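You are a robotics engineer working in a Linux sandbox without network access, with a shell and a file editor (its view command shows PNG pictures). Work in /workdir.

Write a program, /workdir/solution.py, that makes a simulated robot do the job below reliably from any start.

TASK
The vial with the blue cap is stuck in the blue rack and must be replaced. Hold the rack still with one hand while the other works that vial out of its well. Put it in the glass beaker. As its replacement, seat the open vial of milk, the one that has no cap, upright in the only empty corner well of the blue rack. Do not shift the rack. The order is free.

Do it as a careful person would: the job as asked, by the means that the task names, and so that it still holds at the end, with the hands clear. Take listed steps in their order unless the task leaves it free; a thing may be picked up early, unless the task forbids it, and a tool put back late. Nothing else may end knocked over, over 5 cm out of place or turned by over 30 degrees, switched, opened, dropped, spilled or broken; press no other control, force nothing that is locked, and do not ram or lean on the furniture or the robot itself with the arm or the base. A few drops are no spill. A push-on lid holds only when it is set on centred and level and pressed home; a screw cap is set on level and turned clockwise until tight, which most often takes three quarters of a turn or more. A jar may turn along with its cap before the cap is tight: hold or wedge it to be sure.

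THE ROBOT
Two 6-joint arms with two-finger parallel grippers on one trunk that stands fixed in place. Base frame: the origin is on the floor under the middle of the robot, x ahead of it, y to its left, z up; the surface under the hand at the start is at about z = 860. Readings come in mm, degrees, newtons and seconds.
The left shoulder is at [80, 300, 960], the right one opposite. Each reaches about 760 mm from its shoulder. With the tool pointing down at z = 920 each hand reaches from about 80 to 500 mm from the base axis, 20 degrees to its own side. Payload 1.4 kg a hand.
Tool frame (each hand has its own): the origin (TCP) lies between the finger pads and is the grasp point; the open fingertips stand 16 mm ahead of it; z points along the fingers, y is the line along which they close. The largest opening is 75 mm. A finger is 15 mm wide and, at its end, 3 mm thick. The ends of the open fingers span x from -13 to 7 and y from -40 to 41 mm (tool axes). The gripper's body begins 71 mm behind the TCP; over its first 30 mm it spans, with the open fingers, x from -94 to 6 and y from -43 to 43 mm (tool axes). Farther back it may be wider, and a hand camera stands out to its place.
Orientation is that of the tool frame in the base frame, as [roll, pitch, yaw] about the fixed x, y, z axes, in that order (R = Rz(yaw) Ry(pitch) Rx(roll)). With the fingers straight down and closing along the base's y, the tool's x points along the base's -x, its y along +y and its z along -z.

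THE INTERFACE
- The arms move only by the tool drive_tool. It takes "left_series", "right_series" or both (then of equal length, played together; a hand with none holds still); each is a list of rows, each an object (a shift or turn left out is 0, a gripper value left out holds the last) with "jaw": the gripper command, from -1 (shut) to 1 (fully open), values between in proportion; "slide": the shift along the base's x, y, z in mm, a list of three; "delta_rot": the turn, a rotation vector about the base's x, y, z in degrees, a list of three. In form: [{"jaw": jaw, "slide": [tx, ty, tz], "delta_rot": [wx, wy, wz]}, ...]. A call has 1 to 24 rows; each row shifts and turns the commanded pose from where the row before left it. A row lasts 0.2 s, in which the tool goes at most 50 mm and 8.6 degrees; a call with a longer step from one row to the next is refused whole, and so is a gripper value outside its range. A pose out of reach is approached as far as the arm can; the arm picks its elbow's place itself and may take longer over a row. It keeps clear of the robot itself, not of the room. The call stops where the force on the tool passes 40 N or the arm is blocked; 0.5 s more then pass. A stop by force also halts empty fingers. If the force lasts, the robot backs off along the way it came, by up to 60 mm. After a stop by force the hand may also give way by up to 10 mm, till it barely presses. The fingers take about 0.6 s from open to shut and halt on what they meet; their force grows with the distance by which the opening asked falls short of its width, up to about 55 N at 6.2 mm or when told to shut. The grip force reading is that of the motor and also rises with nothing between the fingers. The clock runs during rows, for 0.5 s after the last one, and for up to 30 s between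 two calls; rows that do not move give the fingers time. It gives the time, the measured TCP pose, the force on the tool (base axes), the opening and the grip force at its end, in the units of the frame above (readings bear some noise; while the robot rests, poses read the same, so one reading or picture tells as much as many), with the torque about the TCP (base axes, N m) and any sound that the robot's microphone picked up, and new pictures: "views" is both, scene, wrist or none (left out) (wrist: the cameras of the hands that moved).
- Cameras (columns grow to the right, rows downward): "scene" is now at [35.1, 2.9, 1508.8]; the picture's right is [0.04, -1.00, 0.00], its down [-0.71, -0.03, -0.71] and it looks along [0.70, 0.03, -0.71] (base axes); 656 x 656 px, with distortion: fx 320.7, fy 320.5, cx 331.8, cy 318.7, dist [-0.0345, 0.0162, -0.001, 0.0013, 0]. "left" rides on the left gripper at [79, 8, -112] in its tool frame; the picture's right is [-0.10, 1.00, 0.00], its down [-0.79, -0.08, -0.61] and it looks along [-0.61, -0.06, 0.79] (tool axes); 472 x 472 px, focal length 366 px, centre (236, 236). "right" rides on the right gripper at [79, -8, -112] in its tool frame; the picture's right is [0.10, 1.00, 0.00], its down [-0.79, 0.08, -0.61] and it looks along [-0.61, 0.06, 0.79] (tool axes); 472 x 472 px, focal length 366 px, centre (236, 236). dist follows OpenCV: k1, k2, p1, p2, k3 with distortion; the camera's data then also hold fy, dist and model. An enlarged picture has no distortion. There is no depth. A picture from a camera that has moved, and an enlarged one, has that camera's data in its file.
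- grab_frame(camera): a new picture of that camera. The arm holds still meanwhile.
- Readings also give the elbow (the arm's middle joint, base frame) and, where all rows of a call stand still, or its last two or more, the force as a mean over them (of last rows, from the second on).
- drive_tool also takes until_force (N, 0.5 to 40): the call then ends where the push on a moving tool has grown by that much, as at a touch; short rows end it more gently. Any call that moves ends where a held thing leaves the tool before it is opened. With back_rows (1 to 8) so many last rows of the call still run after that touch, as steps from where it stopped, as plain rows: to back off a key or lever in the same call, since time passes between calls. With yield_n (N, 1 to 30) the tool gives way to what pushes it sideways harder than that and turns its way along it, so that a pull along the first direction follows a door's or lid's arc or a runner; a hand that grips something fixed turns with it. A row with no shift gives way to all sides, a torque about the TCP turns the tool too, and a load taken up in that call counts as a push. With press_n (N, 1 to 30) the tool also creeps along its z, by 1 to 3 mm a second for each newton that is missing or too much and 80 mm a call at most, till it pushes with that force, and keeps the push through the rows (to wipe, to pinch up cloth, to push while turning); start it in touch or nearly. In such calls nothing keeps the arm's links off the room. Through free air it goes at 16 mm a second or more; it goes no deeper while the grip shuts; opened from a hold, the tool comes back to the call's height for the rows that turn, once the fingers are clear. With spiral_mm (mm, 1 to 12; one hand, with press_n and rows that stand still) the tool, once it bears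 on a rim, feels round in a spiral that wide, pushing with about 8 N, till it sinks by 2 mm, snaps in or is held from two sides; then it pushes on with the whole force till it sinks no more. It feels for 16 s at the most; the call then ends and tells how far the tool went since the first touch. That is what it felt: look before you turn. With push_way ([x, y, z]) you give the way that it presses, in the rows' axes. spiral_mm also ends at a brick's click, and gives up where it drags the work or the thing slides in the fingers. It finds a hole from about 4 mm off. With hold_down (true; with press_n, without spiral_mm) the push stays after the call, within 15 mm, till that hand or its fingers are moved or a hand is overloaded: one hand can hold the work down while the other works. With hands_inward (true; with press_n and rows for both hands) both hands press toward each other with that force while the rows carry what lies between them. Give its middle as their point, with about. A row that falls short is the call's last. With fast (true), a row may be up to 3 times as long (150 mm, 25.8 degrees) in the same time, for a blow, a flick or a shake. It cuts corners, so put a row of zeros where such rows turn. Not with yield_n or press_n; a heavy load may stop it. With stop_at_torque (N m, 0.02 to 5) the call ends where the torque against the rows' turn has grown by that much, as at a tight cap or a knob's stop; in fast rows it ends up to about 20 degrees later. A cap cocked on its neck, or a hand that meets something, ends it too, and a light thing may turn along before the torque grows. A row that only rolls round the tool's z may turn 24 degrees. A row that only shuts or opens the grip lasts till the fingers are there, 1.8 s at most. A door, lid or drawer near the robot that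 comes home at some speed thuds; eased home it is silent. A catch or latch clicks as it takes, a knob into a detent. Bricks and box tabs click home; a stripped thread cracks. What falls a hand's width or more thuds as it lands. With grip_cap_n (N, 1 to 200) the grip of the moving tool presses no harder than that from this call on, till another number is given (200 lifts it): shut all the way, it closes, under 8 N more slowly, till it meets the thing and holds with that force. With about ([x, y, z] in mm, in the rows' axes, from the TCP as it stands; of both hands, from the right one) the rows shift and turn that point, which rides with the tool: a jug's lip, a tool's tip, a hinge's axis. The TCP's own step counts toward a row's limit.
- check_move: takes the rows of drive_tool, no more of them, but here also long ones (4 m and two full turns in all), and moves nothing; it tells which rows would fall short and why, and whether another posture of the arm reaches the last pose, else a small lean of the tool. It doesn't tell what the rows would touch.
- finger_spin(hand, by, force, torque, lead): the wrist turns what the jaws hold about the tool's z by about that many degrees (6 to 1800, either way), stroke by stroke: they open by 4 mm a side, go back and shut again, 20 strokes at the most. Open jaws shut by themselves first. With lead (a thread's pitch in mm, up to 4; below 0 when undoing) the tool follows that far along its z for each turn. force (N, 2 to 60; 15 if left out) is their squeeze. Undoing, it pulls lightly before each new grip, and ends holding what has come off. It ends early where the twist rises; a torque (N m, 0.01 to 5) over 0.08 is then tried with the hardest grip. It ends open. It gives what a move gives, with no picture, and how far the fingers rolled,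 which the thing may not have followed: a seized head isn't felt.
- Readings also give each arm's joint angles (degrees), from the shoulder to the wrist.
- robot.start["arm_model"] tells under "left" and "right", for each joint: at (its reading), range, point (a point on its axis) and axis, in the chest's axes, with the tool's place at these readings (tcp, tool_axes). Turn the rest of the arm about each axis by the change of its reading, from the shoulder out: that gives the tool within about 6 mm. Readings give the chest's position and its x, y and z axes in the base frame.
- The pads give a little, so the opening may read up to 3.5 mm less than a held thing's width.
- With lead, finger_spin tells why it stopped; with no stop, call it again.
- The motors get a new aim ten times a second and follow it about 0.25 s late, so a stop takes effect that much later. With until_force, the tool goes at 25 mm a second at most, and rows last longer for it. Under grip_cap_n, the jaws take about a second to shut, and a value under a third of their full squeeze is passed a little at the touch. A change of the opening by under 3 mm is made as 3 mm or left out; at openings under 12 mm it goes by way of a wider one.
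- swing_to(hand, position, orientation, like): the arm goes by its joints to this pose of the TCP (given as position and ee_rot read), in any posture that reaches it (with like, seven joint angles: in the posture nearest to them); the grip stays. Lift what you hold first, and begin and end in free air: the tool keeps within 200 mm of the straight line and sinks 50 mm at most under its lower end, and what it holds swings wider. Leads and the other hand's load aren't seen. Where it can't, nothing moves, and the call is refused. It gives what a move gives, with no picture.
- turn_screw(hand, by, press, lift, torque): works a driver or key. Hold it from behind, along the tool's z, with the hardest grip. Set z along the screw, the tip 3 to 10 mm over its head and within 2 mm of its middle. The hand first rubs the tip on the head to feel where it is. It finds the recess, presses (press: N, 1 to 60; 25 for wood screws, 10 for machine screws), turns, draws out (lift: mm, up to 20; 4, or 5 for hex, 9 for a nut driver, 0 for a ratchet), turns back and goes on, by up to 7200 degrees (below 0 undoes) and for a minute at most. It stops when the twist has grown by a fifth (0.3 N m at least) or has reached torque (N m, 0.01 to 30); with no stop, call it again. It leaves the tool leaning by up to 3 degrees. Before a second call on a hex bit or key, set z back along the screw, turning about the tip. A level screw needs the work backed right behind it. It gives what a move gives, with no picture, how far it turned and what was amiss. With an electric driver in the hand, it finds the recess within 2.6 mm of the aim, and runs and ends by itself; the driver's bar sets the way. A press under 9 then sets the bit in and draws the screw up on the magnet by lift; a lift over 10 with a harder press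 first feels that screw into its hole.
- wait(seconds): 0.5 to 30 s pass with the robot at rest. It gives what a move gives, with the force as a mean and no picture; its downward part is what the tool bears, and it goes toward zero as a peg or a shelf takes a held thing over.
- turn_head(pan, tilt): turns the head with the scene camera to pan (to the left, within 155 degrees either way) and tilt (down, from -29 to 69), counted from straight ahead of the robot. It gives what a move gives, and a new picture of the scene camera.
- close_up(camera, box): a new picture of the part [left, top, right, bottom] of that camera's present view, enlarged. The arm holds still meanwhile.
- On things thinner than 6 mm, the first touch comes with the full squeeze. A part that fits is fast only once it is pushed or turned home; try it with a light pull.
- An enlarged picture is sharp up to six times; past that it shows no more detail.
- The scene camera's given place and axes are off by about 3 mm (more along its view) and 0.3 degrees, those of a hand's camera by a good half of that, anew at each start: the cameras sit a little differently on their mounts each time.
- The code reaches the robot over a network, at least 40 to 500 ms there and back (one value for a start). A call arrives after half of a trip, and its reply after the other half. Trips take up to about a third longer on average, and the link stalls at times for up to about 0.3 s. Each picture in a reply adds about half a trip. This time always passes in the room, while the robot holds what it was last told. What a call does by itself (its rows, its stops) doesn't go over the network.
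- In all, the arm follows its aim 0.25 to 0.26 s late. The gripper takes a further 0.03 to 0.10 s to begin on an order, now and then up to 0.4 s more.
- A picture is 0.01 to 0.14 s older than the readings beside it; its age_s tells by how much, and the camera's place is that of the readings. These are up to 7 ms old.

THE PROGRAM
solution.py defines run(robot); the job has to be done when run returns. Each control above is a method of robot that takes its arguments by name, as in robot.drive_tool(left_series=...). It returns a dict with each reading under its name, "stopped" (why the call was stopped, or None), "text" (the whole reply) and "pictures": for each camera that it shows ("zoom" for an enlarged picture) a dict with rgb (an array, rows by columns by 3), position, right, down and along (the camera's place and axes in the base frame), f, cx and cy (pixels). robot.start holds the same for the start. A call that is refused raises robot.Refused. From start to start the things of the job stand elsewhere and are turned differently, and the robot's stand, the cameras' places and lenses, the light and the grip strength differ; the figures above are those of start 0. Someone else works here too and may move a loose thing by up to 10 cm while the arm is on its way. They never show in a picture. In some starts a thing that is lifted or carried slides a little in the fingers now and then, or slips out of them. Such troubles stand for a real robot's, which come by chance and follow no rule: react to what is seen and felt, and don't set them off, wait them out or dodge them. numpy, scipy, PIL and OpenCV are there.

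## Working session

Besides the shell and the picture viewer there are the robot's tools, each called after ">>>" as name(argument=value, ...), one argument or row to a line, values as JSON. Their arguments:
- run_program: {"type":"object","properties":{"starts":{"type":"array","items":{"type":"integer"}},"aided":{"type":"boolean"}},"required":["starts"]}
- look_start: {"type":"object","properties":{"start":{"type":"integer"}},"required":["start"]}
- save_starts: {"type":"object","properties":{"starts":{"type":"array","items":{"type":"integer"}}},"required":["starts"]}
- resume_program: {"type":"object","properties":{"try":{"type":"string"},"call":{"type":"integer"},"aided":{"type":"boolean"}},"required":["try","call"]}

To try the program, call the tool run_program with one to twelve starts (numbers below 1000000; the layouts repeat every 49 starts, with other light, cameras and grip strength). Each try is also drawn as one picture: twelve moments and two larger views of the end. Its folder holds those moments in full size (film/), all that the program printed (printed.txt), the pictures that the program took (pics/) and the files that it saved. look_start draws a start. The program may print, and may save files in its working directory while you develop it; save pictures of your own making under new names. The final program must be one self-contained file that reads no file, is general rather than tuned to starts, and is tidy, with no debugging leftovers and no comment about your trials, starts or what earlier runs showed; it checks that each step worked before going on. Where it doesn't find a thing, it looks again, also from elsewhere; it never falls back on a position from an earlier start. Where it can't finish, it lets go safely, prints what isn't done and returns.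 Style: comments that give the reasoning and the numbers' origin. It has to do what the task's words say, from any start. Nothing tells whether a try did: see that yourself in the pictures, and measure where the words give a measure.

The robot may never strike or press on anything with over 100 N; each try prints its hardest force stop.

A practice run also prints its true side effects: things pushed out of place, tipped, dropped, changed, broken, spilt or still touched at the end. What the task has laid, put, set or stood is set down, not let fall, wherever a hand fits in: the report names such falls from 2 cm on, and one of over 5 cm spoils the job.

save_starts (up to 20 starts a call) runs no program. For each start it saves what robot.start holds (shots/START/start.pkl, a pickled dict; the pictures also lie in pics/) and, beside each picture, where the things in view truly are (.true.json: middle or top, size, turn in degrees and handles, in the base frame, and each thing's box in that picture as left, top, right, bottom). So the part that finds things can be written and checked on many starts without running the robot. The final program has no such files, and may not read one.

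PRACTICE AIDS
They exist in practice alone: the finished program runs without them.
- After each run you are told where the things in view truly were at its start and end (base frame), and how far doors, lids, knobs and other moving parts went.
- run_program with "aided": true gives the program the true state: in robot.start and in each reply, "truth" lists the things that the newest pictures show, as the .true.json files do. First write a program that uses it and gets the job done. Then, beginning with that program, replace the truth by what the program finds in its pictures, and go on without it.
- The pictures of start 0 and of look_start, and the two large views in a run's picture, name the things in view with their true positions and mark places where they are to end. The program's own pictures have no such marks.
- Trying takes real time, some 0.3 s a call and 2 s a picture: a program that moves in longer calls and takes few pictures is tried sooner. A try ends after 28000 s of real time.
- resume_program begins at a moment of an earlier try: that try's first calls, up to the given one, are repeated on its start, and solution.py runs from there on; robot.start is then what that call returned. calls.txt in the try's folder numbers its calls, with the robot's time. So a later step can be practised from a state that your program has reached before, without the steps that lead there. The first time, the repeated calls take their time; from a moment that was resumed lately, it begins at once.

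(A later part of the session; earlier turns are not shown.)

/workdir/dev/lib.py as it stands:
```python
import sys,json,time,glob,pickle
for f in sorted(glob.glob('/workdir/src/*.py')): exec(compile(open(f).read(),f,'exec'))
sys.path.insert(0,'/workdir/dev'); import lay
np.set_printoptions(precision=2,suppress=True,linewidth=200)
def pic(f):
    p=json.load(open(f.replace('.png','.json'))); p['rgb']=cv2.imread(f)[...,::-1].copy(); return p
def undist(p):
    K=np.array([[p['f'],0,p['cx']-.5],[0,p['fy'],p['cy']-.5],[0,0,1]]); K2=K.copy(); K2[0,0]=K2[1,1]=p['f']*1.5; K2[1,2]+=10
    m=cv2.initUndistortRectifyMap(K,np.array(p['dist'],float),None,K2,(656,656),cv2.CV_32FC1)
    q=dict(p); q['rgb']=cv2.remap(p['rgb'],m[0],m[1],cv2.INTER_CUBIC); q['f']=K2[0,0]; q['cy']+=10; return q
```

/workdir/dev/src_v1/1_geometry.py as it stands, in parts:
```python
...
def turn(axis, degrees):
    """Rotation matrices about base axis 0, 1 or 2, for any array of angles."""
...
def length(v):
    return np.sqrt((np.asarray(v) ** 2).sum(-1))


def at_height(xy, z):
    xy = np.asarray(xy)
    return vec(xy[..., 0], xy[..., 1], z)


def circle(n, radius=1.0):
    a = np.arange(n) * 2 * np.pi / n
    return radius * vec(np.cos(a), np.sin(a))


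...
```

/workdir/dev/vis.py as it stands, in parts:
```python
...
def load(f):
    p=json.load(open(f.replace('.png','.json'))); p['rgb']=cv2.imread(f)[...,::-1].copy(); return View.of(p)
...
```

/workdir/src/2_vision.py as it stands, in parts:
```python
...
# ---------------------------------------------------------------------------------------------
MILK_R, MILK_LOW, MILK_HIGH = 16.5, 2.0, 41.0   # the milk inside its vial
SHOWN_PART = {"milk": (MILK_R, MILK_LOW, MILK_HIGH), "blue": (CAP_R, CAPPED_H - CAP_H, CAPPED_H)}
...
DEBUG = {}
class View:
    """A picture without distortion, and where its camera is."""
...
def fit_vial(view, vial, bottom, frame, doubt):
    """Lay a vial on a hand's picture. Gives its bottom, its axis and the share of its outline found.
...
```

View /workdir/dev/a.png

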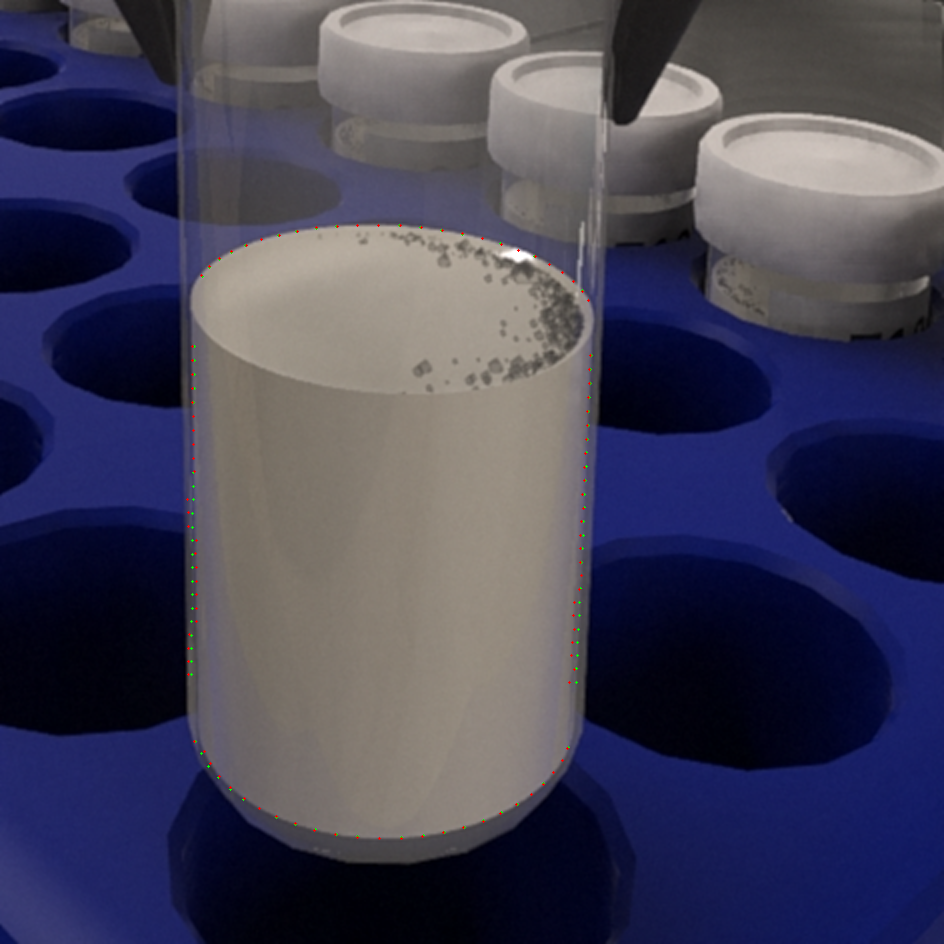

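```bash
cd /workdir; sed -i 's/^MILK_R, MILK_LOW, MILK_HIGH = 16.5, 2.0, 41.0/MILK_R, MILK_LOW, MILK_HIGH = 16.3, 2.5, 39.5/' src/2_vision.py; cd dev; cat > cal3.py <<'E'
from lib import *
def draw(pic,crop=None,size=400):
    im=cv2.resize(np.ascontiguousarray(pic['rgb'][...,::-1]),None,fx=3,fy=3,interpolation=cv2.INTER_CUBIC)
    for q in DEBUG['pixels']: cv2.circle(im,tuple(np.round(q*3+1).astype(int)),1,(0,255,0),-1)
    for q in DEBUG['edges']: cv2.circle(im,tuple(np.round(q*3+1).astype(int)),1,(0,0,255),-1)
    c=DEBUG['pixels'].mean(0)*3; h=int(np.ptp(DEBUG['pixels'],axis=0).max()*3*0.75)
    im=cv2.getRectSubPix(im,(2*h,2*h),tuple(map(float,c)))
    return np.ascontiguousarray(cv2.resize(im,(size,size),interpolation=cv2.INTER_AREA)[::-1,::-1])
def montage(ims,cols=4):
    while len(ims)%cols: ims.append(ims[0]*0)
    cv2.imwrite('a.png',np.vstack([np.hstack(ims[k:k+cols]) for k in range(0,len(ims),cols)]))
if __name__=='__main__':
  ims=[]
  for run,vial,ns in (('016_start18','blue',(45,60,68,72,77,81,87,96)),('016_start11','blue',(42,49)),('016_start18','milk',(105,109,115,119,145,149,155,160,169,173)),('016_start11','milk',(65,69,74,78,85,95))):
    S={s['n']:s for s in pickle.load(open(f'../runs/{run}/shots.pkl','rb'))}
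    for n in ns:
        s=S[n]; v=View(s['picture']); v.position,v.axes=s['position'],s['axes']; p,R=s['pose']
        ts=[t['mine']-[0,0,38] for t in s['truth'] if t['name']=='spare vial']; 
        if not ts: print(n,'no truth'); continue
        t=min(ts,key=lambda t:length(t-p))
        if s['load']: b=p+R@s['load'][0]; ax=R@s['load'][1]; fr=np.array([np.cross(R[:,1],ax),R[:,1],ax]).T; doubt=(5,2,6,2.5,4)
        else: b=at_height(s['standing'][vial],BENCH); fr=np.eye(3); doubt=(10,10,4,0.7,0.7)
        t0=time.time(); r=fit_vial(v,vial,b,fr,doubt); H=turn(2,np.degrees(np.arctan2(R[1,2],R[0,2])))
        print(run,n,s['who'],vial,'before',(b-t)@H,'after',(r[0]+38*(r[1]-UP)-t)@H,'lean',np.degrees(r[1]@H)[:2],r[2],round(time.time()-t0,2))
        if vial=='blue' or n in (145,149,160,169,173,105): ims.append(draw(s['picture']))
  montage(ims)
E
python cal3.py
```

```text
016_start18 45 stand blue before [-0.92  2.63  5.36] after [4.64 1.15 3.13] lean [ 1.06 -1.16] 0.68 0.29
016_start18 60 stand blue before [-0.5   2.57  4.65] after [0.64 1.1  0.07] lean [ 7.02 -0.44] 0.49 0.28
016_start18 68 pick_up blue before [0.13 7.59 0.  ] after [10.17  0.18 -6.78] lean [-0.49  0.58] 0.64 0.15
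016_start18 72 pick_up blue before [0.14 7.59 0.  ] after [-2.74 -0.01 -0.63] lean [-0.04 -0.2 ] 0.47 0.15
016_start18 77 pick_up blue before [ 4.28 -1.53 -2.94] after [-2.52 -1.66 -1.82] lean [2.34 1.77] 0.51 0.27
016_start18 81 put_in_be blue before [ 4.66 -3.11 -3.39] after [ 5.   -2.12 -3.19] lean [1.11 0.33] 0.61 0.25
016_start18 87 put_in_be blue before [ 4.67 -3.4  -3.45] after [-1.99 -2.88 -1.98] lean [2.62 0.13] 0.5 0.25
016_start18 96 put_in_be blue before [ 3.6 -1.9 -3.8] after [ 0.27 -0.59 -3.21] lean [ 1.21 -0.21] 0.53 0.17
016_start11 42 put_in_be blue before [-1.9  -6.31 -0.45] after [ 1.45 -3.53 -3.04] lean [3.08 1.43] 0.54 0.17
016_start11 49 put_in_be blue before [-2.54 -6.06 -1.54] after [-5.04 -4.27 -5.76] lean [10.26  2.14] 0.37 0.16
016_start18 105 pick_up milk before [-2.07  1.03  0.  ] after [-3.12 -1.15 -1.05] lean [-0.23  0.41] 0.9 0.09
016_start18 109 pick_up milk before [-2.07  1.03  0.  ] after [-3.02 -2.16 -1.21] lean [-0.12  0.29] 0.89 0.13
016_start18 115 pick_up milk before [-0.62 -1.84 -3.09] after [-3.1  -1.8  -1.35] lean [-0.49  0.39] 0.96 0.22
016_start18 119 stand milk before [ 1.41  0.09 -1.85] after [-0.33  0.34 -0.71] lean [ 0.39 -0.04] 0.79 0.21
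016_start18 145 pick_up milk before [-0.74 -4.09  0.  ] after [ 0.58 -0.48  4.22] lean [-0.08  0.35] 0.77 0.09
016_start18 149 pick_up milk before [-0.73 -4.1   0.  ] after [4.46 1.42 0.63] lean [-0.07 -0.6 ] 0.48 0.09
016_start18 155 pick_up milk before [11.96  3.84 -4.84] after [5.81 1.4  1.  ] lean [ 2.05 -0.29] 0.55 0.16
016_start18 160 seat milk before [ 12.68   3.93 -10.27] after [ 7.28  1.95 -4.86] lean [3.49 0.31] 0.61 0.16
016_start18 169 seat milk before [12.31  1.59 -9.09] after [ 6.46 -0.35 -3.67] lean [3.08 1.21] 0.39 0.15
016_start18 173 seat milk before [12.12  0.64 -9.43] after [ 5.91 -1.12 -4.08] lean [2.65 1.07] 0.38 0.16
016_start11 65 pick_up milk before [ 1.77 -3.22  0.  ] after [-4.69 -1.43 -0.66] lean [-0.07 -0.15] 0.75 0.09
016_start11 69 pick_up milk before [ 1.75 -3.23  0.  ] after [-2.8  -0.59 -1.65] lean [-0.12 -0.15] 0.99 0.09
016_start11 74 pick_up milk before [-0.88 -3.27 -4.22] after [-2.96 -1.28 -1.59] lean [-0.18  1.8 ] 0.92 0.15
016_start11 78 seat milk before [ 0.13 -3.25 -3.39] after [-0.68 -1.21 -1.  ] lean [0.62 2.01] 0.99 0.15
016_start11 85 seat milk before [ 1.01 -4.75 -2.75] after [-1.02 -2.48 -0.42] lean [-0.46  1.94] 0.99 0.15
016_start11 95 seat milk before [ 1.5  -4.43 -3.24] after [-0.62 -1.92 -0.3 ] lean [-0.69  2.  ] 0.99 0.16
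```

View /workdir/dev/a.png

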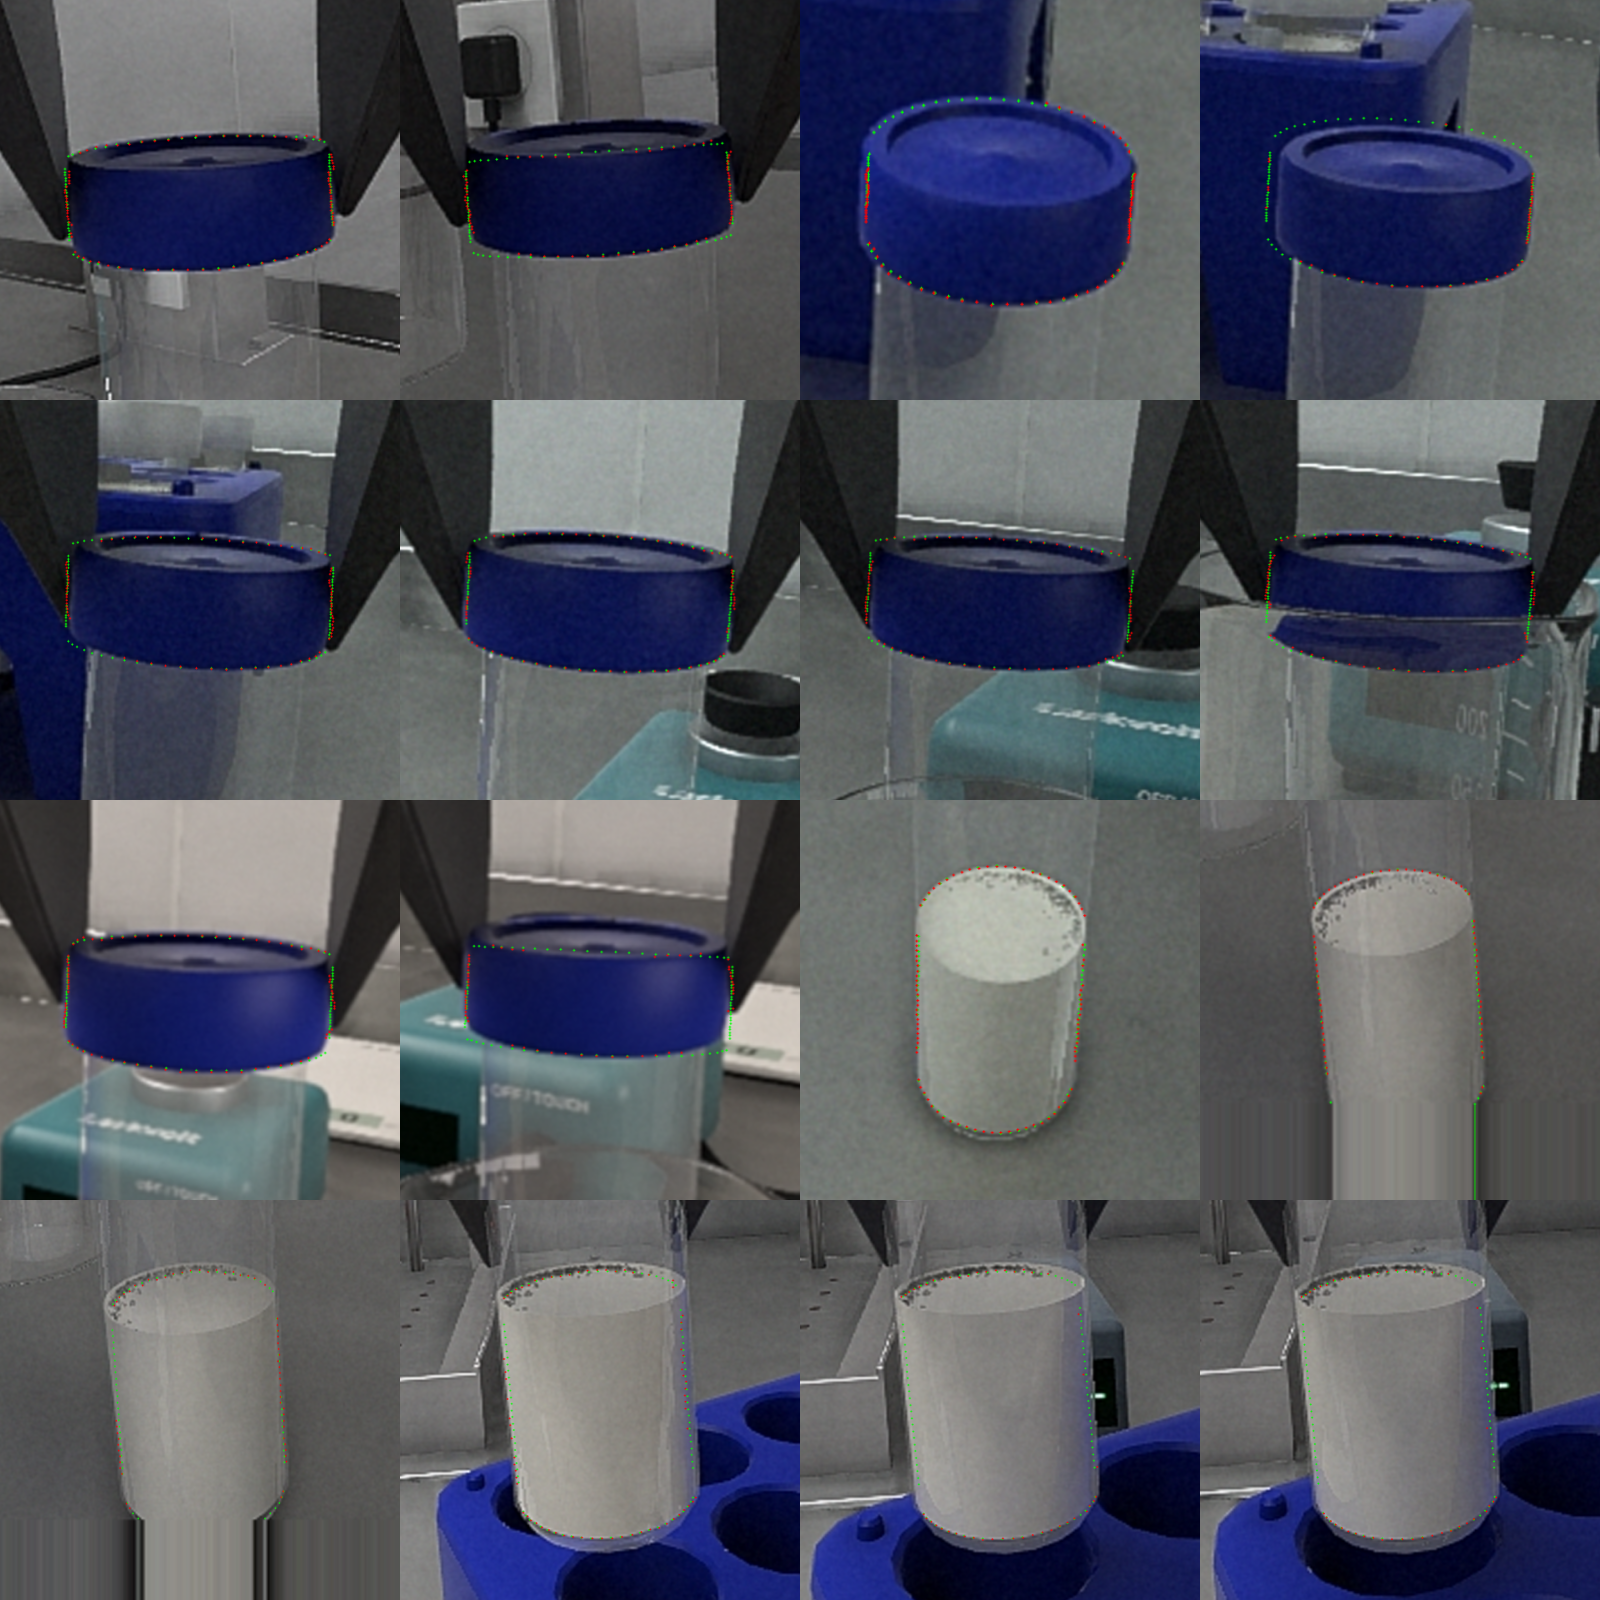

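```bash
cd /workdir; python - <<'E'
import pickle,glob,collections
c=collections.Counter()
for f in glob.glob('shots/*/start.pkl'):
    s=pickle.load(open(f,'rb'))
    for h in ('left','right'):
        p=s['pictures'][h]; c[(tuple(sorted(p)),p['rgb'].shape)]+=1
    c[('f',round(s['pictures']['left']['f'],-1))]+=1; c[('scene',s['pictures']['scene']['rgb'].shape)]+=1
print(c)
E
cat dev/tplan.py; cat dev/lay.py | head -40; cat runs/016_start18/printed.txt | head -30
```

```text
Counter({(('age_s', 'along', 'cx', 'cy', 'down', 'f', 'position', 'rgb', 'right'), (472, 472, 3)): 96, ('f', 370.0): 48, ('scene', (656, 656, 3)): 48})
import sys,json,time
for f in('1_geometry','3_plan'): exec(open(f'/workdir/src/{f}.py').read())
sys.path.insert(0,'/workdir/dev'); import lay
E=json.load(open('/workdir/dev/edges.json'))
def world(k):
    L=lay.truth(k); w=World(); w.rack_xy=L['rack'].astype(float); w.rack_yaw=L['yaw']; w.edge=E[str(k)]
    c=np.zeros(32,int);c[3::4]=1;c[0]=1;c[16]=2; w.contents=c
    w.standing={'beaker':L['beaker'],'milk':L['milk']}
    w.spots=vec(*np.meshgrid(np.arange(w.edge+40,w.edge+250,10),np.arange(-300,400,10))).reshape(-1,2)
    return w
def fmt(r):
    return ' > '.join('%s t%d a%d o%d s%+d/%+d f%d c%d'%(t.hand[0].upper(),t.grip.tilt,t.grip.ahead,round((76 if t.source.name=='milk' else 80)-t.grip.below+tip_depth(t.grip.tilt)),round(t.source_heading-bearing(t.hand,t.source.xy)),round(t.goal_heading-bearing(t.hand,t.goal.xy)),t.fall,t.cost) for t in r)
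if __name__=='__main__':
  for k in ([int(a) for a in sys.argv[1:]] or lay.IDS):
    w=world(k); t0=time.time()
    rs=plan_routes(w,'blue',w.well(16),w.beaker()); t1=time.time()
    s='%2d y%4d '%(k,w.rack_yaw)
    if rs:
        h=plan_hold(w,rs[0][0]); s+=fmt(rs[0])+(' H%s t%d c%d'%(w.to_rack(h[1]).round().astype(int),h[3],h[0]) if np.isfinite(h[0]) else ' NOHOLD')
    else: s+='NO BLUE'
    t2=time.time(); w.contents[16]=0
    rs=plan_routes(w,'milk',on_bench('milk',w.standing['milk']),w.well(28))
    print(s.ljust(88),'|',fmt(rs[0]) if rs else 'NO MILK','%.0fs'%(time.time()-t0),flush=True)
import pickle, json, numpy as np
IDS=[k for k in range(49) if k!=32]
def truth(i):
    t=json.load(open(f'/workdir/shots/{i}/pics/000_scene.true.json'))['things']
    g=lambda n:[x for x in t if x['name']==n]
    r=g('sample rack')[0]; b=g('lab beaker')[0]; v=[x for x in g('spare vial') if x['centre'][2]<910][0]
    return dict(rack=np.array(r['centre'][:2]),yaw=r['yaw'],beaker=np.array(b['centre'][:2]),milk=np.array(v['centre'][:2]),all=t)
def rk(L,u,v):
    a=np.radians(L['yaw']); return L['rack']+np.array([[np.cos(a),-np.sin(a)],[np.sin(a),np.cos(a)]])@[u,v]
if __name__=='__main__':
    S={'L':np.array([60,300]),'R':np.array([60,-300])}
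    for i in IDS:
        L=truth(i)
        d=lambda p:'%4d,%4d L%4d R%4d'%(p[0],p[1],np.linalg.norm(p-S['L']),np.linalg.norm(p-S['R']))
        dr=[x for x in L['all'] if x['name']=='right bench drawer']
        print('%2d yaw%5d'%(i,L['yaw']),'blue',d(rk(L,23,-69)),'| corner',d(rk(L,161,-69)),'| beaker',d(L['beaker']),'| milk',d(L['milk']), dr[0]['handles'] if dr else '',dr[0]['axis'] if dr else '')
    P=[]
    for i in IDS:
        L=truth(i);a=np.radians(L['yaw']);R=np.array([[np.cos(a),np.sin(a)],[-np.sin(a),np.cos(a)]])
        for x in L['all']:
            if x['name']=='vial cap': P.append(R@(np.array(x['centre'][:2])-L['rack']))
    P=np.array(P); k=np.round((P+[161,69])/46).astype(int)
    for key in sorted(set(map(tuple,k))):
        m=(k==key).all(1); print(key,m.sum(),P[m].mean(0).round(1),P[m].std(0).round(1))
```

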